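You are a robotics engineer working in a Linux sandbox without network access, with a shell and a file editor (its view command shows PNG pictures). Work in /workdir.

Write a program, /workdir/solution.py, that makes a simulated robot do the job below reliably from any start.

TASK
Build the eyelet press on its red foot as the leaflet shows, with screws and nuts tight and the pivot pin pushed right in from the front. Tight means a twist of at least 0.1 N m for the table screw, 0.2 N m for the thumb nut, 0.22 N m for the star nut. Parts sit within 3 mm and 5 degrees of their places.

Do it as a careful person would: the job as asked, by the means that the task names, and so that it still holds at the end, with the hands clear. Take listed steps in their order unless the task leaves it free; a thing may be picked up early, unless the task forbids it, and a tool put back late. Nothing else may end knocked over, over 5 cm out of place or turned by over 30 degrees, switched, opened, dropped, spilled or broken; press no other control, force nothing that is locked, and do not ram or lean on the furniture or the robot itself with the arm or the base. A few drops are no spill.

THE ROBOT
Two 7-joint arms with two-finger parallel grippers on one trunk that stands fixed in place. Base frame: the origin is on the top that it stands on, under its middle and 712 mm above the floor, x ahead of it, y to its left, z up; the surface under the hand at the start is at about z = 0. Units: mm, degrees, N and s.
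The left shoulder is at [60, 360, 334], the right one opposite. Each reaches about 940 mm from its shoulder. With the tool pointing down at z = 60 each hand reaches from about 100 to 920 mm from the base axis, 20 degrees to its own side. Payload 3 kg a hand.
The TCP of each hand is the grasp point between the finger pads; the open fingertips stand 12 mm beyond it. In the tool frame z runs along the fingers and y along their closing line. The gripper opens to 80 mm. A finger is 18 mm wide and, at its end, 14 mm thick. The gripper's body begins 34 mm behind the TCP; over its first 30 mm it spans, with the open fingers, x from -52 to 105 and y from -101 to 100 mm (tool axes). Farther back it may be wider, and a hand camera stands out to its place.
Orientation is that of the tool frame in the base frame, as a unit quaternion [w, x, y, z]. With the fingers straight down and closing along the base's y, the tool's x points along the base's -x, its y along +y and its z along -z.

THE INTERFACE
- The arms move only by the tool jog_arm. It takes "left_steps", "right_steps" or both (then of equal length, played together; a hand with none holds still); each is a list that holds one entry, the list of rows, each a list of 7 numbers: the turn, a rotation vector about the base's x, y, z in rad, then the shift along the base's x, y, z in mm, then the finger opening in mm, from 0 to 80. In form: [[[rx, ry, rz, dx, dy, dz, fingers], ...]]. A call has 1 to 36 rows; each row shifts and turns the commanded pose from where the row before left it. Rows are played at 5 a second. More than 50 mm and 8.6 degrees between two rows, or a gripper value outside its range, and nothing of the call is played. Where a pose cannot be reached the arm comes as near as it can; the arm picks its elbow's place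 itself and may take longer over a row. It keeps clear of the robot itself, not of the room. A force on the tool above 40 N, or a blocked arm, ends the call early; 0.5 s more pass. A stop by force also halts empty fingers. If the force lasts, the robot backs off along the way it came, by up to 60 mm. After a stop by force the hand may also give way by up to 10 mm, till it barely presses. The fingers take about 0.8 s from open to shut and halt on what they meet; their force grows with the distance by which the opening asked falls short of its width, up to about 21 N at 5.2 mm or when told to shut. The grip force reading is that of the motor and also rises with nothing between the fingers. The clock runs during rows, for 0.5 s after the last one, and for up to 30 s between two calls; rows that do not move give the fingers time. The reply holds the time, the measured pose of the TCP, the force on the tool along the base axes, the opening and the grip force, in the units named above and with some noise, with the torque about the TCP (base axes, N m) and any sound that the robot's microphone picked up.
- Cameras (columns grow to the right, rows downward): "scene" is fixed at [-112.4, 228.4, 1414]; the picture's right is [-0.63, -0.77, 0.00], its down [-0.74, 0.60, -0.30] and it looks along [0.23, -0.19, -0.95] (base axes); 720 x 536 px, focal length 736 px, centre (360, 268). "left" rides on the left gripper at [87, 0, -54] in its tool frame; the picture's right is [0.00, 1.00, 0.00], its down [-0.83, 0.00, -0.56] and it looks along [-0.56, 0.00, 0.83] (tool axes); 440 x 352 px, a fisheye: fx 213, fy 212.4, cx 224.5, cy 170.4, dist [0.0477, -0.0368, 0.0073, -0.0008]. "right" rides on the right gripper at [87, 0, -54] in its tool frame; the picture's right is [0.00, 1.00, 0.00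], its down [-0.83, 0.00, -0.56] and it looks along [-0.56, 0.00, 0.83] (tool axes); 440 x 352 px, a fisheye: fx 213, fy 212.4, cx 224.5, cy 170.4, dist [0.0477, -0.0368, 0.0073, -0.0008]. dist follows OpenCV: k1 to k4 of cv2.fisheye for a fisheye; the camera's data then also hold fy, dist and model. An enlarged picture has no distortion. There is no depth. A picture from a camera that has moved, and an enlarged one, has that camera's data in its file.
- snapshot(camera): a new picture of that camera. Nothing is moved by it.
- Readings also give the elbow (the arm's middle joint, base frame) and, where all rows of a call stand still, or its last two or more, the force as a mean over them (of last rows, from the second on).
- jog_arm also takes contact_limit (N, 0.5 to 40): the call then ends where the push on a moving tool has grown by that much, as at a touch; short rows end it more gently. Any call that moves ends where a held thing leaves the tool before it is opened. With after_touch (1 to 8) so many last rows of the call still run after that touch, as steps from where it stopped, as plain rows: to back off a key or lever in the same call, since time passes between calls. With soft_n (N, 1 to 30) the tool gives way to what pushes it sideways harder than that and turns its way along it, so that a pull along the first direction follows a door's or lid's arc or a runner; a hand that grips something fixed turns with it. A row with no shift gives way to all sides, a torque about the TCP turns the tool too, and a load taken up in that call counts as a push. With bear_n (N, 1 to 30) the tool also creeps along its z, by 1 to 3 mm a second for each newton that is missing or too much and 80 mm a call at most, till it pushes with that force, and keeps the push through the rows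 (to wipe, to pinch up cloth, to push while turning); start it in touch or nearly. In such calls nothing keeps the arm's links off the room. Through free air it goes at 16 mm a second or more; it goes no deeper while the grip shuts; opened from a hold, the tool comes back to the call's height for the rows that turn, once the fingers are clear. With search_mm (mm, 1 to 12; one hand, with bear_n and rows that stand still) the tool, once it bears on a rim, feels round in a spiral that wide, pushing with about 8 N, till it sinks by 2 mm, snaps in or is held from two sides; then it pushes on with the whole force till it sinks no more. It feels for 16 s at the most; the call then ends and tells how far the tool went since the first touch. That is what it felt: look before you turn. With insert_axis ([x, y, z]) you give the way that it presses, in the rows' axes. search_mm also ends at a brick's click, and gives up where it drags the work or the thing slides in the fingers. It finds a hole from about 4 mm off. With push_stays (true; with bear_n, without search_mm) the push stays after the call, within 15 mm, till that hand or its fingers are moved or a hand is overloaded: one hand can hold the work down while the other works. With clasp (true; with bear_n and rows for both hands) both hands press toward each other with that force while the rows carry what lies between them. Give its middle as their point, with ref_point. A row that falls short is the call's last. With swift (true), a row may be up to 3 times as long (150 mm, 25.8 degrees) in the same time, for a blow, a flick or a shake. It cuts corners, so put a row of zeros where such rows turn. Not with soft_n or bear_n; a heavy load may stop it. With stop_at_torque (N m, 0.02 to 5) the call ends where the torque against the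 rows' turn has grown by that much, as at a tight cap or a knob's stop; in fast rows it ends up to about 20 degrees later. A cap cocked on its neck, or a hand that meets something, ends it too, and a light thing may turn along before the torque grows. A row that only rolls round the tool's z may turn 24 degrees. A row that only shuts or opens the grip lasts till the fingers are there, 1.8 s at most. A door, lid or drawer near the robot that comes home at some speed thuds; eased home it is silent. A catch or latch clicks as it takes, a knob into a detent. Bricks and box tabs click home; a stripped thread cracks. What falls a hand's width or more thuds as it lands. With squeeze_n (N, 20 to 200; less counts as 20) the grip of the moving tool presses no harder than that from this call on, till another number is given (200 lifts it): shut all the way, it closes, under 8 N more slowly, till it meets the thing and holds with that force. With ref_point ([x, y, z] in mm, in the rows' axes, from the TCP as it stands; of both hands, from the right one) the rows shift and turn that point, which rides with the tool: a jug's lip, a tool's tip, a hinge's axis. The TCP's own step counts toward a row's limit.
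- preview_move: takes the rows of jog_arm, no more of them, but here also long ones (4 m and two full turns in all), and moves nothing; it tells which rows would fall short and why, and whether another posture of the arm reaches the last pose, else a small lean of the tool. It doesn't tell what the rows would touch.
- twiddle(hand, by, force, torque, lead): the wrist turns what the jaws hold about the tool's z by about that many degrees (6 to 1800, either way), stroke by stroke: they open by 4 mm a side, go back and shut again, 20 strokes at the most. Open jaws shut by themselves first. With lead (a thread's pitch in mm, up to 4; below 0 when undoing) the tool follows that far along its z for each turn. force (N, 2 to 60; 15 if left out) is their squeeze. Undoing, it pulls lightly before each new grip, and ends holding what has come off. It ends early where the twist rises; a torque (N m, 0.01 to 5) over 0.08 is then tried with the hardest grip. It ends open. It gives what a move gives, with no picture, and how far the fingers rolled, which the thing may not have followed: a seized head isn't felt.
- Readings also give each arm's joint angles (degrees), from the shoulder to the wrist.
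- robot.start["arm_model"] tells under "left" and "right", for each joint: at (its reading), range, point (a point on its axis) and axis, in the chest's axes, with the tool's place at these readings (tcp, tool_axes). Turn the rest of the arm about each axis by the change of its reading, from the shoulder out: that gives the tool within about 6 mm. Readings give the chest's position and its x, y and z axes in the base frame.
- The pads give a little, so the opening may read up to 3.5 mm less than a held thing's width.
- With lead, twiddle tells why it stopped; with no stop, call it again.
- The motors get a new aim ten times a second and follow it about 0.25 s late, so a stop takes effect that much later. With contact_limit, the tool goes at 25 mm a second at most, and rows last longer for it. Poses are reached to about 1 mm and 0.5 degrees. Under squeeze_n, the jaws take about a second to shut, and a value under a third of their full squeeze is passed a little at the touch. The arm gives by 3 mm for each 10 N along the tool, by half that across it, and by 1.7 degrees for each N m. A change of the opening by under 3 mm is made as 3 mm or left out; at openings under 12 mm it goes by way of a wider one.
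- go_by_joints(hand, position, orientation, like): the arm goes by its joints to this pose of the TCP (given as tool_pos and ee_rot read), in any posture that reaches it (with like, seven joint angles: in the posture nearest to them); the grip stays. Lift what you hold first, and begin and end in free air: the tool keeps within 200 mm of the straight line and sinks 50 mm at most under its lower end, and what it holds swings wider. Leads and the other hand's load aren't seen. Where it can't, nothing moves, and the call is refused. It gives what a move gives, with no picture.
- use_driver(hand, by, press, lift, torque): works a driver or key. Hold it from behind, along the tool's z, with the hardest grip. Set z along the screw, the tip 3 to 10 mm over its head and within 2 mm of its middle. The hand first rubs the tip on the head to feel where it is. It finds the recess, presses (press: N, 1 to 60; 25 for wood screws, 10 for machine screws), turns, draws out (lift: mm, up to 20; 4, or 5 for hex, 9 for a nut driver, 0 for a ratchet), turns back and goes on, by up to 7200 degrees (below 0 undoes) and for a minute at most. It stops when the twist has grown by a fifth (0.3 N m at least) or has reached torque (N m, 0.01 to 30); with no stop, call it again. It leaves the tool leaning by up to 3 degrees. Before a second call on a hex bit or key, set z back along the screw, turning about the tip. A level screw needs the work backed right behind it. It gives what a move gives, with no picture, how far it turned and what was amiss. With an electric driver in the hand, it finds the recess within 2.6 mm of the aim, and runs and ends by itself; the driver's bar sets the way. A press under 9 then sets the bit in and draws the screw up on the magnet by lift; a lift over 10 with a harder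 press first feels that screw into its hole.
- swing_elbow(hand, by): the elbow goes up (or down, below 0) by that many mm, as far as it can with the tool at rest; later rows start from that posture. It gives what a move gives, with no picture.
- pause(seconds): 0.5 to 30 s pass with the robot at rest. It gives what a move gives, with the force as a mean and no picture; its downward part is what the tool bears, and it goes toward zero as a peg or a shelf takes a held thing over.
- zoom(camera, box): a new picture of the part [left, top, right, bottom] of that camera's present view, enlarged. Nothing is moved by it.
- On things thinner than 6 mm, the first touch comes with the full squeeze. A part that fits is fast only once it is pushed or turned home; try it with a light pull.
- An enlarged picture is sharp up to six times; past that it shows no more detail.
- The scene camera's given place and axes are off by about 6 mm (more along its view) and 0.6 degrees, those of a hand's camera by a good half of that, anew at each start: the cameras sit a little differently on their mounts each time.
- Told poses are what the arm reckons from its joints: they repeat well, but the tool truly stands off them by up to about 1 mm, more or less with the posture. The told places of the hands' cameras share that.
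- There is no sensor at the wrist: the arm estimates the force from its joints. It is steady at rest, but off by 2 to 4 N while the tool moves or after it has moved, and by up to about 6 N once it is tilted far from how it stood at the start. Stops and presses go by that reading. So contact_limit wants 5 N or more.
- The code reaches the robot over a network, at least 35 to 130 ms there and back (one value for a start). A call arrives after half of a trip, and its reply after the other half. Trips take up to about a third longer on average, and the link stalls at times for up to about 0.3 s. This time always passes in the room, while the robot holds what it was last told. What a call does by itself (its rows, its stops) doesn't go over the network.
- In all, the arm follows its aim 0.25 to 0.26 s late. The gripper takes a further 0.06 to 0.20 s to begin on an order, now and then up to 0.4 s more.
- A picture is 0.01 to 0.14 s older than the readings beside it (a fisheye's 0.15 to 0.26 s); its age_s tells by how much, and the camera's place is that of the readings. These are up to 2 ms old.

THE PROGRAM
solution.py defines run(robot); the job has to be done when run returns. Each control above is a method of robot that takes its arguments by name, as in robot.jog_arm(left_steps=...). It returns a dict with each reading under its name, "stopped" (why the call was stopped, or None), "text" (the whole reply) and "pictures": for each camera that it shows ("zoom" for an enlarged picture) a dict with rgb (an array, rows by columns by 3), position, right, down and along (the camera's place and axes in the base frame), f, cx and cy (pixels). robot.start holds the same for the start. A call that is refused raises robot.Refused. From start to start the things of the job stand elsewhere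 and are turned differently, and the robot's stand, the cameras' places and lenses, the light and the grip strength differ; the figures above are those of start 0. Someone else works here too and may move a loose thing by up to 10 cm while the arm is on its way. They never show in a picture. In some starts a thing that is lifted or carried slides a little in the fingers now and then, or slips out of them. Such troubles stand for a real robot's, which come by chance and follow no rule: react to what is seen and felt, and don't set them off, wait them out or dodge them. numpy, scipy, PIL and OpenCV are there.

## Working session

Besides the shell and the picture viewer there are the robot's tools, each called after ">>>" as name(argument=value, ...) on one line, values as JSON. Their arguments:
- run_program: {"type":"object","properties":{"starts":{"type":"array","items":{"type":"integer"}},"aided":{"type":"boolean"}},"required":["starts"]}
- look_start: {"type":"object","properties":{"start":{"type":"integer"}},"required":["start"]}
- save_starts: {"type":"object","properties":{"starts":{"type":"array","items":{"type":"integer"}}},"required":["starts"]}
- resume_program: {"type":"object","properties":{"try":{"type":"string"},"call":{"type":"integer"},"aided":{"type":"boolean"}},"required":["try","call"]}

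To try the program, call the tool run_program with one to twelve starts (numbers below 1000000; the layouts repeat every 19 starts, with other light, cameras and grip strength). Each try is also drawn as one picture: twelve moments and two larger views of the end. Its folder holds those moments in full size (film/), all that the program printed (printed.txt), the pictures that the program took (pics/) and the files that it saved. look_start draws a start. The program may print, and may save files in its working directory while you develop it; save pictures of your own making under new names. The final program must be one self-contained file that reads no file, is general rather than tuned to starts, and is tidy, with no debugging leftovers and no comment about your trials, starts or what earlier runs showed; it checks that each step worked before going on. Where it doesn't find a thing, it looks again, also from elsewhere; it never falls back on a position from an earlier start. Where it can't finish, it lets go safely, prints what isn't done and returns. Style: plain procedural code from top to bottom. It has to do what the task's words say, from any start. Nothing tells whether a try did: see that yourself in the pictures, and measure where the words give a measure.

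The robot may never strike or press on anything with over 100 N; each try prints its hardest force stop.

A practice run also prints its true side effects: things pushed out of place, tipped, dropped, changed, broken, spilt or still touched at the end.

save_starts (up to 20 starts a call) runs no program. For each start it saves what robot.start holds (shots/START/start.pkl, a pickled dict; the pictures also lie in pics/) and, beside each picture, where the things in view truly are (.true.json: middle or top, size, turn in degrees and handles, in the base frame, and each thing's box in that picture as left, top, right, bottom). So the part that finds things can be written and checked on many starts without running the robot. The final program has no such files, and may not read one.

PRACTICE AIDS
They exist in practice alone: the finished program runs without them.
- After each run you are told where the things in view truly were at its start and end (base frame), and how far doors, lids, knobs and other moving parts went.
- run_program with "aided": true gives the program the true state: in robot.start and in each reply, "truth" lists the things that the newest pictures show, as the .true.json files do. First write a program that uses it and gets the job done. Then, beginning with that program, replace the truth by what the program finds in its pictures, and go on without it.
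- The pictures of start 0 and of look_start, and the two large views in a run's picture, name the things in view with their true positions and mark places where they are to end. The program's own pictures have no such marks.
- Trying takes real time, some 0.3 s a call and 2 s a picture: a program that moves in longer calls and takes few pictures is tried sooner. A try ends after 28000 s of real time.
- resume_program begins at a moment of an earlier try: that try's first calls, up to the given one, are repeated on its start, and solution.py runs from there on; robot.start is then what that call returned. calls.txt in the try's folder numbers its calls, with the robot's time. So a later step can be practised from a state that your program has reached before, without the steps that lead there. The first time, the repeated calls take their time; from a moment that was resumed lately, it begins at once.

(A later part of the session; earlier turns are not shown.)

```bash
cd /workdir && ls && cat mk.sh && wc -l dev/*.py && sed -n 360,435p runs/073_start134/log.txt | cut -c1-260
```

```text
dev
dev_old10
dev_old11
dev_old12
dev_old13
dev_old2
dev_old3
dev_old4
dev_old5
dev_old6
dev_old7
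dev_old8
dev_old9
f.sh
final_candidate1.py
g.sh
lg.sh
mk.sh
mont.py
pics
res.sh
runs
shots
solution.py
start0
tmp
#!/bin/bash
# usage: mk.sh extra...   (modules appended after the final ones)
cd /workdir/dev
out=/workdir/solution.py; : > $out
first=1
for m in head geo kin mod parts fit see body io plan find change survey grasp handle drive job "$@"; do
  [ -f $m.py ] || continue
  [ $first = 1 ] || printf '\n\n' >> $out
  first=0; cat $m.py >> $out
done
[ $# = 0 ] && sed -i -E '/^ +(log|mark)\(/d' $out
python -c "exec(open('$out').read(),{'open':lambda *a:None})" && wc -l $out
     2 dev/blob.py
    59 dev/body.py
    63 dev/change.py
    10 dev/data.py
    97 dev/debug.py
   121 dev/drive.py
    42 dev/drop.py
    28 dev/e1.py
    22 dev/e10.py
    34 dev/e11.py
    19 dev/e12.py
    31 dev/e13.py
    14 dev/e14.py
    25 dev/e15.py
    40 dev/e16.py
    16 dev/e17.py
    19 dev/e18.py
    27 dev/e19.py
    33 dev/e2.py
    31 dev/e20.py
    13 dev/e21.py
    38 dev/e3.py
    29 dev/e4.py
    16 dev/e5.py
    13 dev/e6.py
    14 dev/e7.py
    16 dev/e8.py
    96 dev/e9.py
   148 dev/find.py
   112 dev/fit.py
    47 dev/geo.py
   261 dev/grasp.py
   335 dev/handle.py
    25 dev/head.py
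    54 dev/io.py
   348 dev/job.py
    87 dev/kin.py
    89 dev/mod.py
    58 dev/off.py
    25 dev/offl.py
    15 dev/offsee.py
    84 dev/parts.py
   235 dev/plan.py
   137 dev/see.py
    10 dev/showshots.py
     1 dev/step.py
   258 dev/survey.py
     8 dev/t1.py
    10 dev/t2.py
    11 dev/watch.py
    75 dev/xlib.py
    44 dev/y.py
  3445 total
[907 1403s]    stroke 40 0.00
[908 1405s]    height 0.6 -0.4
[911 1413s]    stroke 65 0.05
[912 1414s]    height 0.4 -0.6
[916 1423s]    stroke 60 0.02
[917 1424s]    height 0.3 -0.8
[920 1431s]    stroke 55 0.09
[922 1432s]    fit thumb [216] hold d [ 0.1  -0.02 -1.  ] [-0.  0.  0.] score 0.56 sight 0.83
[922 1432s]    height 0.1 -1.0
[926 1441s]    stroke 49 0.47
[928 1442s]    fit thumb [217] hold d [-0.    0.01 -0.9 ] [-0.  0.  0.] score 0.59 sight 0.84
[928 1442s]    height -0.0 -0.9
[932 1451s]    stroke 44 0.21
[934 1452s]    fit thumb [218] hold d [ 0.04  0.04 -1.15] [-0.  0.  0.] score 0.60 sight 0.84
[934 1452s]    height -0.2 -1.1
[937 1460s]    stroke 41 0.11
[939 1461s]    fit thumb [219] hold d [-0.05  0.08 -0.75] [-0.  0.  0.] score 0.57 sight 0.84
[939 1461s]    height -0.3 -0.7
[941 1465s]   > jog_arm stopped in row 7 (right hand): the torque grew by the amount asked; the commanded pose is now the measured one
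[942 1466s]    stroke 19 0.55
[944 1467s]    fit thumb [220] hold d [-0.07  0.11 -1.14] [-0. -0.  0.] score 0.27 sight 0.84
[944 1467s]    height -0.3 -1.1
[947 1472s]   > jog_arm stopped in row 8 (right hand): the torque grew by the amount asked; the commanded pose is now the measured one
[948 1474s]    stroke 21 0.55
[950 1475s]    fit thumb [221] hold d [ 0.11 -0.09 -0.97] [-0.  0.  0.] score 0.58 sight 0.84
[950 1475s]    height -0.4 -1.0
[952 1479s]   > jog_arm stopped in row 7 (right hand): the torque grew by the amount asked; the commanded pose is now the measured one
[953 1480s]    stroke 21 0.55
[955 1482s]    fit thumb [222] hold d [ 0.07 -0.07 -0.68] [-0.  0.  0.] score 0.58 sight 0.84
[955 1482s]    height -0.4 -0.7
[959 1488s] MARK run_down thumb
[959 1488s] plan_move tube <dict> [[0 (335.0 -51.3 20.0 | -89.9 0.0 0.0)] [0 (335.0 -51.3 20.0 | 0.1 -0.0 0.0)] [0 (335.0 -51.3 20.0 | 90.1 -0.0 -0.0)] [0 (335.0 -51.3 20.0 | -179.9 0.0 -0.0)]] [(0.0 0.0 13.0 | 0.0 0.0 0.0)] 94.50 <function firm at 0x7faaa28da
[959 1488s] plan_move tube <dict> <32> {limit=36 anyhow=False} -> None cpu 0.4
[959 1488s] plan_move tube <dict> [[0 (335.0 -51.3 20.0 | -89.9 0.0 0.0)] [0 (335.0 -51.3 20.0 | 0.1 -0.0 0.0)] [0 (335.0 -51.3 20.0 | 90.1 -0.0 -0.0)] [0 (335.0 -51.3 20.0 | -179.9 0.0 -0.0)]] [(0.0 0.0 13.0 | 0.0 0.0 0.0)] 94.50 <function firm at 0x7faaa28da
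[959 1488s] plan_move tube <dict> <32> {limit=55 anyhow=False} -> None cpu 0.5
[959 1488s] push_aside tube 55  -> False cpu 0.0
[959 1488s] make_room tube [[0 (335.0 -51.3 20.0 | -89.9 0.0 0.0)] [0 (335.0 -51.3 20.0 | 0.1 -0.0 0.0)] [0 (335.0 -51.3 20.0 | 90.1 -0.0 -0.0)] [0 (335.0 -51.3 20.0 | -179.9 0.0 -0.0)]] 55 <function fetch.<locals>.any_plan_for at 0x7faaa28eac00>  -> False cpu
[959 1488s] plan_move tube <dict> [[0 (335.0 -51.3 20.0 | -89.9 0.0 0.0)] [0 (335.0 -51.3 20.0 | 0.1 -0.0 0.0)] [0 (335.0 -51.3 20.0 | 90.1 -0.0 -0.0)] [0 (335.0 -51.3 20.0 | -179.9 0.0 -0.0)]] [(0.0 0.0 13.0 | 0.0 0.0 0.0)] 94.50 <function firm at 0x7faaa28da
[959 1488s] plan_move tube <dict> <32> {limit=100 anyhow=False} -> None cpu 0.5
[959 1488s] push_aside tube 100  -> False cpu 0.0
[959 1488s] make_room tube [[0 (335.0 -51.3 20.0 | -89.9 0.0 0.0)] [0 (335.0 -51.3 20.0 | 0.1 -0.0 0.0)] [0 (335.0 -51.3 20.0 | 90.1 -0.0 -0.0)] [0 (335.0 -51.3 20.0 | -179.9 0.0 -0.0)]] 100 <function fetch.<locals>.any_plan_for at 0x7faa9f577ba0>  -> False cp
[959 1488s] TROUBLE mount tube no way to take the tube
[959 1488s] MARK trouble
[1043 1534s]    fit tray [257, 232, 245, 271, 285]  d [-0.14  0.09 -0.  ] [ 0.   -0.   -0.09] score 0.62 sight 4.41
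[1043 1534s]    fit driver [282, 234, 246, 259, 273]  d [-0.27  0.17  0.  ] [-0.    0.    0.48] score 0.51 sight 5.00
[1043 1534s]    fit arm [246, 234, 259, 273]  d [-0.05  0.18 -0.  ] [-0.   -0.   -0.04] score 0.59 sight 3.98
[1043 1534s]    fit spring [273, 282, 234, 246, 259]  d [0.33 0.29 0.  ] [ 0.  0. -0.] score 0.45 sight 4.15
[1043 1534s]    fit collar [282, 235, 260, 273, 247]  d [-0.33  0.38  0.  ] [-0. -0.  0.] score 0.62 sight 3.37
[1043 1534s]    fit star [226, 241, 253, 267, 281]  d [-0.04  0.14 -0.  ] [-0.    0.   -0.07] score 0.55 sight 5.00
[1043 1534s]    fit lever [288, 232, 245, 261, 275]  d [-0.53  0.58 -0.01] [ 0.   -0.    0.04] score 0.56 sight 4.21
[1043 1534s] MARK search tube
[1043 1534s]    found tube (544.1 244.7 -1.1 | 31.2 0.0 -0.0) 0.55 0.44 0.39 0.38 0.19 0.17 0.16 0.13 0.13 0.12
[1056 1564s]    found tube (543.2 241.1 -0.8 | 32.2 -0.0 0.0) 0.60 0.20 0.19 0.19 0.16 0.13
[1056 1564s] EXAMINE tube [544.13 244.68  28.93] views 291 293 0.58 (543.3 241.1 0.0 | 32.5 0.0 0.0) 0.57 (543.3 241.1 0.0 | 32.6 -0.0 0.0)
[1056 1564s] RESULT tube ('(543.3 241.1 0.0 | 32.5 0.0 0.0)', array([543.29, 241.12,  30.  ]))
[1056 1564s] refresh  -> None cpu 16.0
[1056 1564s] plan_move tube <dict> [[0 (335.0 -51.3 20.0 | -89.9 0.0 0.0)] [0 (335.0 -51.3 20.0 | 0.1 -0.0 0.0)] [0 (335.0 -51.3 20.0 | 90.1 -0.0 -0.0)] [0 (335.0 -51.3 20.0 | -179.9 0.0 -0.0)]] [(0.0 0.0 13.0 | 0.0 0.0 0.0)] 94.50 <function firm at 0x7faaa28d
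[1056 1564s] plan_move tube <dict> <32> {limit=36 anyhow=False} -> None cpu 0.4
[1056 1564s] plan_move tube <dict> <32> {limit=36 anyhow=True} -> None cpu 1.2
[1056 1564s] plan_move tube <dict> [[0 (335.0 -51.3 20.0 | -89.9 0.0 0.0)] [0 (335.0 -51.3 20.0 | 0.1 -0.0 0.0)] [0 (335.0 -51.3 20.0 | 90.1 -0.0 -0.0)] [0 (335.0 -51.3 20.0 | -179.9 0.0 -0.0)]] [(0.0 0.0 13.0 | 0.0 0.0 0.0)] 94.50 <function firm at 0x7faaa28d
[1056 1564s] plan_move tube <dict> <32> {limit=55 anyhow=False} -> None cpu 0.5
[1056 1564s] plan_move tube <dict> <32> {limit=55 anyhow=True} -> None cpu 2.5
[1056 1564s] plan_push tube <dict> 55  -> None cpu 15.7
[1056 1564s] push_aside tube 55  -> False cpu 15.7
[1056 1564s] make_room tube [[0 (335.0 -51.3 20.0 | -89.9 0.0 0.0)] [0 (335.0 -51.3 20.0 | 0.1 -0.0 0.0)] [0 (335.0 -51.3 20.0 | 90.1 -0.0 -0.0)] [0 (335.0 -51.3 20.0 | -179.9 0.0 -0.0)]] 55 <function fetch.<locals>.any_plan_for at 0x7faaa0559260>  -> False cp
[1056 1564s] plan_move tube <dict> [[0 (335.0 -51.3 20.0 | -89.9 0.0 0.0)] [0 (335.0 -51.3 20.0 | 0.1 -0.0 0.0)] [0 (335.0 -51.3 20.0 | 90.1 -0.0 -0.0)] [0 (335.0 -51.3 20.0 | -179.9 0.0 -0.0)]] [(0.0 0.0 13.0 | 0.0 0.0 0.0)] 94.50 <function firm at 0x7faaa28d
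[1056 1564s] plan_move tube <dict> <32> {limit=100 anyhow=False} -> None cpu 0.5
[1056 1564s] plan_move tube <dict> <32> {limit=100 anyhow=True} -> None cpu 3.7
[1056 1564s] plan_push tube <dict> 100  -> None cpu 15.6
[1056 1564s] push_aside tube 100  -> False cpu 15.6
[1056 1564s] make_room tube [[0 (335.0 -51.3 20.0 | -89.9 0.0 0.0)] [0 (335.0 -51.3 20.0 | 0.1 -0.0 0.0)] [0 (335.0 -51.3 20.0 | 90.1 -0.0 -0.0)] [0 (335.0 -51.3 20.0 | -179.9 0.0 -0.0)]] 100 <function fetch.<locals>.any_plan_for at 0x7faaa055be20>  -> False c
[1056 1564s] TROUBLE mount tube no way to take the tube
[1056 1564s] MARK trouble
[1140 1630s]    fit tray [324, 301, 340, 357]  d [-0.15 -0.2   0.  ] [ 0.   -0.    0.03] score 0.61 sight 3.42
[1140 1630s]    fit driver [303, 326, 342, 358, 313]  d [ 0.18  0.51 -0.  ] [ 0.   -0.    0.54] score 0.52 sight 4.85
[1140 1630s]    fit arm [313, 326, 342, 303]  d [-0.06 -0.24 -0.  ] [-0.    0.   -0.08] score 0.55 sight 4.00
```

```bash
cd /workdir && cat dev/survey.py
```

```text
LOOSE = ['tray', 'driver', 'table', 'anvil', 'guide', 'thumb', 'tube', 'arm', 'spring', 'collar', 'star', 'lever']
TRAY_PLACES = dict(screw1=frame((-73.2, 52, 8)), screw2=frame((-30, 52, 8)), ram=frame((72.1, 52, 8)), pin=frame((69.75, -56, 20)))
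CELLS = [np.array([x, y, 0.]) for x in (110, 330, 550) for y in range(-770, 700, 220)]
HIGH = 425.


def begin(robot):
    state.update(robot=robot, reading=dict(robot.start), lens={}, mount={}, whites={}, things={}, placed=[], homes={},
                 trail={}, held={}, width={}, opening=dict(left=80., right=80.), plans={}, passed=dict(left=[], right=[]),
                 tried=None, failed=[], doubted=[], done=set(), surveys=0, chance=np.random.default_rng(0))
    for camera in (*HANDS, 'scene'):
        picture = ask('snapshot', camera=camera)['pictures'][camera]
        place = inv(tool(camera) if camera in HANDS else np.eye(4)) @ camera_pose(picture)
        state['lens'][camera], state['mount'][camera], state['whites'][camera] = dict(picture, place=place), np.eye(4), []
    for hand in HANDS:
        glide(hand, raised(tool(hand), 520 - tool(hand)[2, 3]))


def visit(hand, pose, floor=100.):
    """Takes the tool to a pose in free air, if it can get there."""
    around = surroundings(state['things'], other_arm(hand), floor)
    joints = posture_for(hand, [pose], around, carried_balls(hand), read(hand, 'joint angles'))[1]
    if joints is None or joint_room(joints) < 8 or clearance(hand, joints[None], around, carried_balls(hand))[0] < 15:
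        return False
    try:
        travel(hand, joints, floor)
    except Blocked:
        return False
    jog(hand, [STILL] * 2)
    return True


def park(hand, floor=100., choices=None):
    options = rests(hand)[:choices]
    if np.abs(options - read(hand, 'joint angles')).max(1).min() > 12:
        travel(hand, options[0], floor)


def overview(camera):
    """Pictures of the top from where the camera is: close ones for the parts and wide ones for the tall things."""
    eye = ((tool(camera) if camera in HANDS else np.eye(4)) @ state['lens'][camera]['place'])[:3, 3]
    close = [look(camera, cell, 185) for cell in CELLS if np.linalg.norm((cell - eye)[:2]) < .8 * eye[2]]
    wide = [look(camera, (480, y, 130), 400) for y in (-150, 300)]
    return [view for view in close if view], [view for view in wide if view]


def survey():
    """Pictures of the whole top from high above, each time from other places."""
    floor = 100. if 'fan' in state['things'] and 'leaflet' in state['things'] else HIGH
    taken, (x, aside, tilt) = [], ((340, 0, 20), (250, -90, 12), (430, 90, 28))[state['surveys'] % 3]
    state['surveys'] += 1
    for hand in HANDS:
        park(hand, floor)
    for hand in HANDS:
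        park(hand, floor, 1)
    taken.append(overview('scene'))
    for hand, places in (('left', (290, 20)), ('right', (-190, -480))):
        for y in places:
            if visit(hand, frame((x, y + aside, 520), 0, tilt) @ FLIP, floor):
                taken.append(overview(hand))
        park(hand, floor)
    return sum((close for close, _ in taken), []), sum((wide for _, wide in taken), [])


def calibrate(camera, views, loose):
    """Fits the camera's mount, and within the given looseness the foot's place, to pictures of the foot."""
    foot, mount, sightings = state['things']['foot'], state['mount'][camera], []
    for view in views:
        middle = dict(view, aim=carry(foot, (50, 0, 0)))
        guesses = suggest(middle, 36, [('foot', LEVEL, yaw_of(foot) + np.array([-2, 0, 2]))], 1.5)
        if guesses:
            pose, score, _ = settle('foot', max(guesses, key=lambda guess: guess[0])[2], [view], (4, 6, .6, 3), (12, 8, 5, 3))
            if score > .3:
                sightings.append((screened(view, 'foot', pose, all_things()), inv(eye_of(view)) @ pose))
    if len(sightings) < .6 * len(views) or not sightings:
        return False
    views = [view for view, _ in sightings]
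    spread = np.r_[6, 6, 8, .6, .6, .6, loose, loose, loose / 3]

    def placed(x):
        return [inv(view['told'] @ mount @ nudge(x[:6])) @ foot @ nudge([x[6], x[7], 0, 0, 0, x[8]]) for view in views]

    def misses(x):
        marks = [[0, -40, 20], [0, 40, 20], [117, 0, 20], [117, 0, 100]]
        return np.r_[np.ravel([carry(a, marks) - carry(b, marks) for a, (_, b) in zip(placed(x), sightings)]), x / spread]
    x = least_squares(misses, np.zeros(9), loss='soft_l1').x
    x += fit(MODELS['foot'], views, lambda more: placed(x + more), spread / 2, (8, 5, 4, 3, 2, 2))
    state['mount'][camera], state['things']['foot'] = mount @ nudge(x[:6]), foot @ nudge([x[6], x[7], 0, 0, 0, x[8]])
    return True


def calibrate_hand(hand):
    park(OTHER[hand])
    views, foot = [], state['things']['foot']
    for turn, height in ((0, 170), (90, 250), (180, 170), (270, 250)):
        for more, higher in ((0, 0), (30, 0), (-30, 0), (0, 90), (45, 90), (-45, 90)):
            if visit(hand, foot @ frame((40, -10, height + higher), turn + more) @ FLIP):
                views += [look(hand, carry(foot, (x, 0, 20)), 75) for x in (0, 100)]
                break
    views = [view for view in views if view]
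    if len(views) < 4 or not calibrate(hand, views, 8):
        raise Trouble(f'the {hand} camera could not be set by the foot')


def find_standing(names, views):
    """Finds things that stand the right way up; the tray brings the small parts that are kept in it."""
    things = state['things']
    missing = find(names, views, 120)
    for name in (name for name in names if name not in missing):
        if name in LYING:
            things[name][2, 3] -= min(0, lowest(name, things[name]))
        else:
            things[name][2, 3] = 0 if name == 'tray' else level_at(things[name][:3, 3], without(things, name))
    if 'tray' in names and 'tray' in things:
        things.update({name: things['tray'] @ place for name, place in without(TRAY_PLACES, *state['homes']).items()})
    return missing


def take_stock(_):
    """Finds everything on the top and sets the cameras by the foot."""
    close, wide, missing, things = [], [], ['foot', 'leaflet', 'fan'], state['things']
    for _ in range(3):
        if missing:
            more_close, more_wide = survey()
            close, wide = close + more_close, wide + more_wide
            missing = (find([name for name in missing if name == 'foot'], more_close, 120, slack=7)
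                       + find([name for name in missing if name != 'foot'], wide, 330, step=6, slack=7))
    if missing:
        raise Trouble('not found: ' + ', '.join(missing))
    things['foot'][2, 3] = 0
    for hand in HANDS:
        calibrate_hand(hand)
    if not calibrate('scene', best_views(things['foot'], [view for view in close if view['camera'] == 'scene'], 'foot'), .01):
        close = [view for view in close if view['camera'] != 'scene']
    for name, yaws in (('leaflet', [0]), ('fan', range(-10, 11, 5))):
        guesses = [things[name] @ frame((-35, 0, 0), yaw) @ frame((35, 0, 0)) for yaw in yaws]
        fits = [settle(name, guess, wide, (10, .1, .01, 3), (8, 5, 3, 2), 1.5) for guess in guesses]
        things[name] = max(fits, key=lambda row: row[1])[0]
    state['first map'] = top_map(close)
    missing = find_standing(LOOSE, close)
    for _ in range(2):
        missing = missing and find_standing(missing, survey()[0])
    state['first seen'] = dict(things)


def close_views(name, pose, count=2, margin=15):
    """Pictures of a thing's place from several sides, taken by a free hand from as near as it gets."""
    views, middle = [], ball_of(name, pose)[:3]
    hands = sorted(set(HANDS) - set(state['held']), key=lambda hand: np.linalg.norm(SHOULDER[hand] - middle))
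    offsets = [(0, 0, 140), (0, 0, 220), *[(*side, 160) for side in disc(200, sides=6)], *[(*side, 260) for side in disc(340, sides=8)]]
    for offset, hand, yaw in product(offsets, hands, (0, 120, 240, 60, 180, 300)):
        if len(views) < count:
            park(OTHER[hand])
            if visit(hand, frame(middle + offset, yaw) @ FLIP):
                views += regard(hand, name, pose, margin)
    return views


def ways_to_rest(name, level=0):
    """Rows of the name, a pose in which the thing may rest on this level, and the yaws in which it is looked for."""
    rows = UPRIGHT[kind(name)][:1]
    for tilt, roll in FALLEN.get(kind(name), ()):
        step = 360 if tilt == 180 and kind(name) in AXES else 4 if ball_of(name, LEVEL)[3] > 40 else 10
        rows.append((grounded(name, frame(tilt=tilt, roll=roll)), range(0, 360, step)))
    return [(name, raised(pose, level), yaws) for pose, yaws in rows]


def levelled(name, pose):
    """The pose of a round thing, spun about its axis so that the fingers would close on it along a level line."""
    axis = AXES.get(kind(name))
    spins = [pose] if axis is None else [pose @ nudge([0, 0, 0, *angle * np.eye(3)[axis]]) for angle in range(360)]
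    return max(spins, key=lambda spun: spun[2, 0 if axis == 2 else 2])


def examine(name, place, hints):
    """Searches round a place from near by, for the thing resting in any way or leaning. Gives rows of a score and a pose."""
    views, things, rows = close_views(name, place, 3, 40), all_things(), []
    middle = ball_of(name, place)[:3]
    poses = [pose for pose in [place, *hints] if np.linalg.norm((ball_of(name, pose)[:3] - middle)[:2]) < 50]
    levels = {level_at(middle + [*shift, 0], things) for shift in [(0, 0), *disc(30, sides=4), *disc(70, sides=8)]}
    if 'arm' in state['placed'] and max(levels) > 15:
        levels.add(seat_of('spring')[2, 3])
    for level in levels:
        poses += [raised(pose, level - lowest(name, pose)) for _, _, pose in candidates(ways_to_rest(name, level), views, 45, 1.5, 0, 6)
                  if level_at(ball_of(name, pose)[:3], things) < level + ball_of(name, grounded(name, pose))[2]]
    for pose in poses if views else ():
        for less, spread in ((0, (2, .3, .01, 3)), (.05, (4, 8, 10, 6))):
            seen, score, sight = settle(name, pose, views, spread, things=things)
            if lowest(name, seen) > min(8, lowest(name, pose)) - 1.5 and not overlap(name, seen, without(things, 'foot', *state['placed'])):
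                rows.append((score * min(1, sight) - less, raised(seen, max(0, -lowest(name, seen)))))
    return rows


def hints_for(name):
    """Poses in which a lost thing may be: where it was last, at its seat, or standing or leaning in a hole of the tray."""
    hints = state['trail'].get(name, [])[:3]
    if name in SEATS and SEATS[name][0] in ['foot', *state['placed']]:
        hints += [raised(seat_of(name), height) for height in np.arange(0, SEATS[name][2] + 4, 7)]
    if name == 'table' and 'screw1' in state['placed']:
        hints += [seat_of('screw1') @ frame(yaw=yaw) @ inv(seat_of('screw1')) @ seat_of(name) for yaw in range(-30, 31, 6)]
    for other, place in TRAY_PLACES.items():
        if kind(other) == kind(name) and 'tray' in state['things']:
            leans = [frame((0, 0, 5), yaw, 25) for yaw in range(0, 360, 45) if kind(name) == 'screw']
            hints += [state['things']['tray'] @ place @ lean for lean in [LEVEL, *leans]]
    return hints


def search(name, views):
    """Finds a lost thing, however it lies: the views suggest places, and a hand looks at these from near by."""
    hints, changes = hints_for(name), change_map(views)

    def weighed(rows):
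        return [(score + min(.22 * novelty(name, pose, views, changes), .03)
                 - .07 * min(2, sum(alike(pose, other, 8, 181) for other in state['doubted'])), pose) for score, pose in rows]
    likely = [(score, pose) for score, _, pose in candidates(ways_to_rest(name), views, 120, count=10)] + new_spots(name, views, changes)
    likely = [(score - (np.linalg.norm((pose - hints[0])[:2, 3]) / 3000 if name in state['trail'] else 0), pose) for score, pose in likely]
    places = [pose for score, pose in sorted(weighed(likely), key=first, reverse=True) if score > 0]
    rows, been = [(.27, None)], []
    for place in [*places[:2], *hints, *places[2:]]:
        fresh = all(np.linalg.norm((ball_of(name, place) - ball_of(name, other))[:2]) > 30 for other in been)
        if max(rows, key=first)[0] < .42 and len(been) < 8 and fresh:
            been.append(place)
            rows += weighed(examine(name, place, hints))
    pose = max(rows, key=first)[1]
    if pose is None:
        state['doubted'] += [place for place in been if not any(place is hint for hint in hints)]
        if name not in state['homes']:
            state['first seen'].pop(name, None)
    else:
        standing = frame((*pose[:2, 3], level_at(pose[:3, 3], state['things'])), yaw_of(pose))
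        state['things'][name] = levelled(name, standing if alike(pose, standing, 2.5, 4) else pose)


def forget(name):
    """Notes that a thing is no longer where it was."""
    state['trail'].setdefault(name, []).insert(0, state['things'].pop(name))


def doubt(name):
    """Notes that what was taken for this thing may be something else."""
    state['doubted'].append(state['things'][name])
    forget(name)


def refresh():
    """Looks over the whole top again, and searches for the things that are not where they were noted."""
    views, things = survey()[0], state['things']
    for name in LOOSE:
        seen = name in things and name not in state['placed'] and best_views(things[name], views, name)
        if seen:
            _, score, sight = settle(name, things[name], seen, (1, .1, .01, 1), slack=1.5)
            if sight > .5 and score < .75 * SURE.get(name, .4):
                forget(name)
    if 'tray' not in things:
        find_standing(['tray'], views)
    for name in ['driver', *SEATS]:
        if name not in all_things():
            search(name, views)
```

```bash
cd /workdir && cat dev/grasp.py && cat dev/offl.py
```

```text
ANY_WAY, FOUR_WAYS, TWO_WAYS, CROSSWAYS = range(0, 360, 15), (0, 90, 180, 270), (0, 180), (90, 270)
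# The turns about z that leave a thing the same.
SAME = dict(table=TWO_WAYS, tube=FOUR_WAYS, star=range(0, 360, 60),
            **dict.fromkeys(('screw', 'anvil', 'thumb', 'spring', 'collar', 'ram'), ANY_WAY))
# Where a thing is gripped: x, height of the fingertips, yaws, width, drawback.
GRIPS = dict(table=[(0, 1.5, (0,), 54, 0), (18, 1.5, TWO_WAYS, 54, 9)], screw=[(0, 15, (0,), 11, 0), (0, 17, (0,), 11, 6)],
             anvil=[(0, 21.5, (0,), 20, 0)], thumb=[(0, 6.5, (0,), 25.8, 0)], tube=[(0, 46, (0,), 32, 0)],
             guide=[(0, 1.5, TWO_WAYS, 48, 0), (-8, 1.5, TWO_WAYS, 48, 1), (0, 1.5, CROSSWAYS, 36, 2), (8, 1.5, TWO_WAYS, 48, 4)],
             arm=[(50, 58, (180,), 25.4, 0), (50, 58, (0,), 25.4, 3), (100, 6, TWO_WAYS, 34, 14), (10, 6, TWO_WAYS, 34, 16)],
             spring=[(0, 10, (0,), 22.6, 0), (0, 15, (0,), 22.6, 3)], collar=[(0, 1.2, (0,), 32, 0)], ram=[(0, 80, (0,), 22, 0)],
             star=[(0, 6, (0,), 36, 0), (0, 6, (30,), 38, 3)],
             pin=[(-13, -10, (0,), 19, 0), (-13, -7.5, (0,), 19, 2), (-12, -5, (0,), 19, 14)],
             lever=[(-60, -6, (0,), 11.8, 2), (-60, -6, (180,), 11.8, 0), (-36, -6, TWO_WAYS, 11.8, 4),
                    (-100, -6, TWO_WAYS, 17.6, 12), (-2, 1, TWO_WAYS, 11.8, 12)],
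             driver=[(-42, -11, TWO_WAYS, 33, 0), (-17, -11, TWO_WAYS, 27, 3), (-65, -11, TWO_WAYS, 34, 6)])
# Where a thing that has fallen over is pinched: point, closing direction, width.
PINCHES = dict(screw=[((0, 0, 2), LEFT, 5.9)], anvil=[((0, 0, 7), LEFT, 9.8)], spring=[((0, 0, 1), LEFT, 22.6)],
               tube=[((0, 0, 15), LEFT, 32)], ram=[((0, 0, 45), LEFT, 11.8), ((0, 0, 10), LEFT, 11.8)],
               thumb=[((0, 0, 4), LEFT, 25.8)], star=[((0, 0, 4), LEFT, 36), ((0, 0, 4), AHEAD, 38)],
               guide=[*[(point, LEFT, 48) for point in ((0, 0, 3), (16, 0, 4), (-16, 0, 4))],
                      *[((0, y, 4), AHEAD, 36) for y in (21, -21)]],
               lever=[((x, 0, 0), UP, width) for x, width in ((-90, 17.6), (-30, 14), (0, 24))],
               arm=[((x, 0, 10.8), UP, 21.6) for x in (82, 100)], pin=[((0, 22, 0), AHEAD, 8)])
BEFORE_CAMERA = (45, 0, -20)
# The hand's tilts and their drawbacks.
TILTS = {0: 0, 15: 4, -15: 5, 30: 8, -30: 10, 45: 14, -45: 18, 8: 20, -8: 20, 52: 20, 55: 24}
# At its flattest tilts the hand stays back by so much that the fingers only just reach the middle of a thing.
SETBACKS = {52: 5, 55: 7}


def usable(name, grips):
    """Those of the grips in which the open hand is clear of the thing; the best first."""
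    return sorted((row for row in grips if box_gap(row[1], row[2] + PLAY, model_of(name)['skin']) > 1.5), key=first)


def grips_of(name):
    """Rows of drawback, the tool's pose in the thing's frame, and width; the best first."""
    rows = []
    for x, tips, yaws, width, drawback in GRIPS[kind(name)]:
        for tilt, cost in TILTS.items():
            height = tips + 12 * np.cos(np.radians(tilt)) + 10 * abs(np.sin(np.radians(tilt)))
            poses = [frame((x, 0, height), yaw) @ frame((SETBACKS.get(tilt, 0), 0, 0), 0, tilt) @ FLIP
                     for yaw in (TWO_WAYS if name == 'pin' else yaws)]
            rows += [(drawback + cost, frame(yaw=90 * (name == 'pin')) @ pose, width) for pose in poses]
    return usable(name, rows)


def upright(grip):
    return grip[2, 2] < -.995


def firm(grip):
    return grip[2, 2] < -np.cos(np.radians(min(SETBACKS) - 2))


def fallen(pose):
    return pose[2, 2] < .9


def pinches_of(name, pose, spots):
    """Like grips_of, for a thing that lies in this pose and is pinched at one of these spots."""
    rows, floor = [], max(0, lowest(name, pose))
    for (point, closing, width), side, (tilt, cost) in product(spots, (1, -1), TILTS.items()):
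        grip, across = pose @ frame(point), side * pose[:3, :3] @ closing
        if abs(across[2]) < .4:
            down = unit(across * across[2] - UP)
            grip[:3, :3] = np.c_[np.cross(across, down), across, down]
            grip = grip @ frame(tilt=tilt) @ frame((np.clip(tilt / 3, -5, 5), 0, -4))
            grip = raised(grip, max(0, floor + 1.2 - hand_heights(grip, width + PLAY)[0]))
            if carry(inv(grip) @ pose, point)[2] < 11.7:
                rows.append((cost, inv(pose) @ grip, width))
    return usable(name, rows)


def clutches_of(name, pose):
    """Pinches from any side. A thing may turn in them, so they only serve to get it into the open."""
    skin, middle, spots = points_of({name: pose}), ball_of(name, pose)[:3], list(PINCHES.get(kind(name), ()))
    for across in np.c_[disc(2, sides=18)[:9], np.zeros(9)]:
        extent = (skin - middle) @ across
        if np.ptp(extent) + PLAY < 80:
            spots.append((carry(inv(pose), middle + across * (extent.max() + extent.min()) / 2), across @ pose[:3, :3], np.ptp(extent)))
    return [(drawback + 12 + width / 6, grip, width) for drawback, grip, width in pinches_of(name, pose, spots)]


def equals(name, pose):
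    """Rows of a cost and a pose in which the thing is as good as in this one."""
    return [(0, pose @ frame(yaw=yaw)) for yaw in SAME.get(kind(name), (0,))]


def takeable(name, pose, width):
    """Like equals, with the poses into which the closing fingers would rock the lever, and the pin's spun about its axis."""
    turns = [frame(roll=roll) for roll in (6, -6, 12, -12) if name == 'lever' and width < 15]
    turns += [frame(tilt=tilt) for tilt in (6, -6, 12, -12, 18, -18) if name == 'pin']
    return equals(name, pose) + [(0, pose @ turn) for turn in turns]


def scenes_for(hand, things):
    """For each posture in which the other arm may wait: a cost, that posture, and the surroundings; the best first."""
    around, waits = surroundings(things, np.zeros((0, 4))), rests(OTHER[hand])
    there = np.abs(waits - read(OTHER[hand], 'joint angles')).max(1) < 10
    costs = np.where(there, 0, 8 if hand in state['held'] else 2 * (there.any() | (np.arange(len(waits)) > 0)))
    arms = [robot_balls(OTHER[hand], wait, hand_balls(80), ARM_MARGIN) for wait in waits]
    return [(costs[index], waits[index], dict(around, others=np.r_[around['others'], arms[index]])) for index in np.argsort(costs)]


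def tightness(poses, opening, solids, spare):
    """The cost of how near the hand comes to things, and to the columns, in these poses."""
    gap = spare + min(hand_gap(pose, opening, solids) for pose in poses)
    if gap < 2:
        return np.inf
    berth = min([9] + [berth_gap(pose, opening) for pose in poses if ball_gaps(np.r_[pose[:3, 3], 0][None], BERTHS) < 170])
    return np.inf if berth < 0 else (max(0, 11 - gap) / 3) ** 2 + ((9 - berth) / 2) ** 2


def ways_out(bend):
    """Rows of a cost, a sidestep and a direction in which the hand may leave from just above a grip; the best first."""
    slants = [-bend[:3, 2], *[unit(np.r_[side, height]) for height in (1.5, .4) for side in disc(2, sides=8)]]
    return [(0, LEVEL, UP), *[(3, LEVEL, slant) for slant in slants], *[(10, frame((*side, 0)), UP) for side in disc(100, sides=8)]]


def way_out(bend, sidestep, direction, opening, load, solids, around):
    """The cost of a way out, and the pose at its end, from which the arm can travel."""
    poses = np.array([frame(direction * way) @ sidestep @ bend for way in range(0, 300, 20)])
    balls = carry_balls(poses, np.r_[hand_balls(opening), load])
    free = np.minimum(room_gaps(balls, dict(around, floor=100.)), ball_gaps(balls, around['others']) - 20)
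    last = np.minimum(free, 24).argmax()
    if free[last] < 16 or last > 0 and room_gaps(balls[int(sidestep is LEVEL):last + 1, -len(load):], around).min() < -3:
        return np.inf, None
    return tightness([(bend + poses[0]) / 2, *poses[:last + 1]], opening, solids, 0) + last / 10, poses[last]


def reach(hand, name, places, grip, width, scenes, moves=(LEVEL,), rise=25., limit=np.inf, spare=0.):
    """The cheapest way to have the gripped thing at one of the places, moved from it by each of the moves."""
    around, best, options, opening = scenes[0][2], dict(cost=limit), [], width + PLAY
    solids = np.r_[np.c_[around['points'], np.zeros(len(around['points']))], STAND]
    solids = solids[np.linalg.norm((solids[:, :3] - places[0][1][:3, 3])[:, :2], axis=1) < 420]
    load = load_balls(name, inv(grip))
    for cost, place in places:
        poses = [place @ move @ grip for move in moves]
        if poses[0][2, 2] < -.55 and abs(poses[0][2, 1]) < .42 and len(inverse(hand, poses[0])):
            blind = np.linalg.norm(solids[:, :3] - carry(poses[0], BEFORE_CAMERA), axis=1).min(initial=99) < 18
            cost += 57 * abs(poses[0][2, 1]) + 3 * blind
            way = [*poses, *[raised(poses[0], height) for height in np.arange(rise, 5, -15)]]
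            cost += tightness([raised(pose, spare / 2) for pose in way], opening, solids, spare)
            cost += np.clip(2 * folding(hand, np.array(way)), 0, 20)
            cost += 10 * sum(alike(poses[0], pose, 15, angle) for side, pose in state['failed'] if side == hand for angle in (25, 181))
            options.append((cost, place, poses))
    for cost, place, poses in sorted(options, key=first):
        for more, wait, around in scenes:
            if cost + more + .5 > best['cost']:
                break
            least, bend = posture_for(hand, poses, around)[0], raised(poses[0], rise)
            for detour, sidestep, direction in ways_out(bend):
                if cost + more + least + detour > best['cost']:
                    break
                squeeze, top = way_out(bend, sidestep, direction, opening, load, solids, around)
                total, corner = cost + more + detour + squeeze, sidestep @ bend
                if total + least < best['cost']:
                    effort, joints = posture_for(hand, [*np.linspace(top, corner, 3), *poses], around)
                    if total + effort < best['cost']:
                        best = dict(cost=total + effort, hand=hand, place=place, grip=grip, width=width, bend=bend, top=top,
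                                    corners=[] if sidestep is LEVEL else [corner], joints=joints, wait=wait)
    return best if 'hand' in best else None


def lift_for(name, things):
    """How far a thing has to go straight up before it is free of what it stands in."""
    if name in SEATS and SEATS[name][0] in state['placed'] + ['foot']:
        offset = (things[name] - seat_of(name))[:3, 3]
        if np.linalg.norm(offset[:2]) < 10:
            return max(25, SEATS[name][2] + 6 - offset[2])
    return dict(ram=40, tube=18).get(name, 25)


def second_grip(name, own, grips, setting):
    """The plan for the first of the grips that has a setting and that the other hand can take while this one holds on."""
    for drawback, grip, width in grips:
        options = [spin @ grip for _, spin in equals(name, LEVEL)]
        gaps = [(hands_gap(own, (option, width)), option) for option in options if option[:3, 2] @ own[0][:3, 2] < .55]
        gaps = [(min(gap, 6) + 2 * option[:3, 0] @ own[0][:3, 2], option) for gap, option in gaps if gap > 2.5]
        plan = gaps and setting(grip, width, drawback + 8)
        if plan:
            return dict(plan, then=(max(gaps, key=first)[1], width))
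    return None


def plan_move(name, things, goals, moves=(LEVEL,), rise=25., suits=None, limit=90., anyhow=False):
    """The cheapest way to take the thing so that it can be set down at one of the goals, or None.

    A thing that has fallen over may be passed to the other hand on the way.
    """
    scenes, best = {hand: scenes_for(hand, without(things, name)) for hand in HANDS}, None
    usual = clutches_of(name, things[name]) if anyhow else [row for row in grips_of(name) if not suits or suits(row[1])]
    pinches = pinches_of(name, things[name], PINCHES.get(kind(name), ())) if fallen(things[name]) and not anyhow else []
    for (drawback, grip, width), hand in product(pinches + usual, HANDS):
        places = [(0, things[name])] if anyhow else takeable(name, things[name], width)
        taking = drawback + 2 < limit and reach(hand, name, places, grip, width, scenes[hand],
                                                rise=lift_for(name, things), limit=limit - drawback)

        def setting(grip, width, extra, hand=OTHER[hand]):
            spent = drawback + taking['cost'] + extra
            plan = spent + 1 < limit and (not suits or suits(grip)) and (
                reach(hand, name, goals, grip, width, scenes[hand], moves, rise, limit - spent) if goals else dict(cost=0, place=None))
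            return plan and dict(taking, total=spent + plan['cost'], goal=plan['place'], anyhow=anyhow)
        plan = taking and (setting(grip, width, 0, hand) or pinches and second_grip(name, (grip, width), usual, setting))
        if plan:
            best, limit = plan, plan['total']
    return best


def roominess(outlines, things):
    """For outlines on the top, from 70 down: how much room there is round each, and how well both hands reach it."""
    def away(points):
        return cKDTree(np.asarray(points)[:, :2]).query(outlines)[0].min(1)
    points = thinned(points_of(things), 8)
    ranges = np.array([away([SHOULDER[hand]]) for hand in HANDS])
    wants = [(away(points[points[:, 2] > 70]) - 110) * .5, (away(points_of({'foot': things['foot']})) - 80) * .5,
             (away([[0, 0]]) - 160) * .4, (ranges.min(0) - 280) * .4, (600 - ranges.max(0)) * .1]
    return np.minimum(away(points), 70) + np.minimum(wants, 0).sum(0)


def plan_push(name, things, limit):
    """The best way to push the thing into the open with shut fingers, or None."""
    pose, others, lengths, options, best = things[name], without(things, name), np.arange(0, 101, 5), [], None
    skin, middle, floor = thinned(points_of({name: pose}), 4), ball_of(name, pose)[:3], max(0, lowest(name, pose))
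    points = points_of(others)
    walls = cKDTree(points[points[:, 2] > floor + 2])
    for yaw in range(0, 360, 15):
        way = frame(yaw=yaw + yaw_of(pose))[:3, 0]
        path = skin + lengths[:, None, None] * way
        gaps = walls.query(path, distance_upper_bound=40)[0].min(1).clip(0, 30)
        merits = roominess(path[..., :2], others) / 3 + gaps - lengths / 10
        merits = np.where(np.cumprod(gaps > min(gaps[0] - 1.5, 3)), merits - merits[0], 0)
        if merits.max() > 5:
            options += [(30 - merits.max(), way, lengths[merits.argmax()], yaw + yaw_of(pose) + turn) for turn in FOUR_WAYS]
    scenes = {hand: scenes_for(hand, others) for hand in HANDS}
    for tilt, (cost, way, length, yaw), hand in product((0, 15, -15, 30, -30), sorted(options, key=first), HANDS):
        grip = frame(middle, yaw, tilt) @ FLIP
        grip = raised(grip, floor + 1.5 - hand_heights(grip, 0)[0])
        while box_gap(grip, 0, skin) < 5:
            grip = frame(-2 * way) @ grip
        moves = [inv(pose) @ frame(way * part) @ pose for part in np.linspace(0, length + 5, 2 + length // 15)]
        plan = reach(hand, name, [(cost + TILTS[tilt], pose)], inv(pose) @ grip, -PLAY, scenes[hand], moves, limit=limit)
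        if plan:
            best, limit = dict(plan, way=way, length=length), plan['cost']
    return best


def free_places(name, things, as_it_lay=False):
    """Rows of a cost and a pose on the top with room round it, for the thing upright or as it lay."""
    others, last, rows = without(things, name), things[name] if name in things else state['trail'][name][0], []
    spots = np.array([[x, y] for x in range(140, 520, 20) for y in range(-420, 421, 20)], float)
    resting = grounded(name, last) if as_it_lay else UPRIGHT[kind(name)][0][0]
    for yaw in range(0, 360, 45):
        outline = thinned(carry(frame(yaw=yaw) @ resting, model_of(name)['skin']) * [1, 1, 0], 15)
        room = roominess(spots[:, None] + outline[:, :2], others)
        for _ in range(4):
            best = spots[room.argmax()]
            rows.append(((70 - room.max()) / 6, frame((*best, 0), yaw) @ resting))
            room[np.linalg.norm(spots - best, axis=1) < 90] = -np.inf
    return rows
# offline: loads all final modules; restore(run, mark) sets state from a dump
import pickle,time,sys,glob,os
for f in 'head geo kin mod parts fit see body io plan find change survey grasp handle drive job'.split():
    if os.path.exists(f'/workdir/dev/{f}.py'): exec(compile(open(f'/workdir/dev/{f}.py').read(),f+'.py','exec'))
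np.set_printoptions(precision=2,suppress=True,linewidth=170)
def pp(T): return '(%.1f %.1f %.1f | %.1f %.1f %.1f)' % (*T[:3, 3], *Rotation.from_matrix(T[:3, :3]).as_euler('ZYX', degrees=True))
def dumpof(run): return pickle.load(open(glob.glob(f'/workdir/runs/{run}*/dump.pkl')[-1] if '_' not in str(run) else f'/workdir/runs/{run}/dump.pkl','rb'))
def restore(d,mark=-1):
    m=d['marks'][mark] if isinstance(mark,int) else [x for x in d['marks'] if x[0]==mark][-1]
    state.clear();state.update(pickle.loads(pickle.dumps(m[2])));state.setdefault('reading',{});state.setdefault('whites',dict(left=[],right=[],scene=[]))
def vw(w):
    rgb=cv2.imdecode(w['jpg'],1);t=w['told']
    v=make_view(w['camera'],dict(rgb=rgb,position=t[:3,3],right=t[:3,0],down=t[:3,1],along=t[:3,2],f=w['f'],cx=w['centre'][0],cy=w['centre'][1]))
    return dict(w,tone=v['tone'],rgb=rgb)
def overlay(v,items=(),k=1,things=None):
    im=cv2.resize((255*(v['rgb']/255.)**.7).astype(np.uint8)[:,:,::-1],None,fx=k,fy=k,interpolation=cv2.INTER_CUBIC)
    for n,T in items:
        w=screened(v,n,T,things if things is not None else dict(items));m=model_of(n);to=inv(eye_of(v))@T
        for u in project(v,carry(to,m['points'][in_sight(m,w,to,w['blockers'])])): cv2.circle(im,tuple(int(a) for a in (u*k-.5)*16),10,(0,255,0),-1,cv2.LINE_AA,4)
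    cv2.putText(im,'%s %s'%(v['camera'],v.get('n')),(im.shape[1]//2-40,14),0,.5,(255,0,255),1)
    return im
def sheet(ims,out='tmp/a.png',cols=4,size=440):
    ims=[cv2.resize(i[:,(i.shape[1]-i.shape[0])//2:][:,:i.shape[0]],(size,size),interpolation=cv2.INTER_AREA) for i in ims]
    while len(ims)%cols: ims.append(ims[0]*0)
    cv2.imwrite(out,np.vstack([np.hstack(ims[i:i+cols]) for i in range(0,len(ims),cols)]))
```

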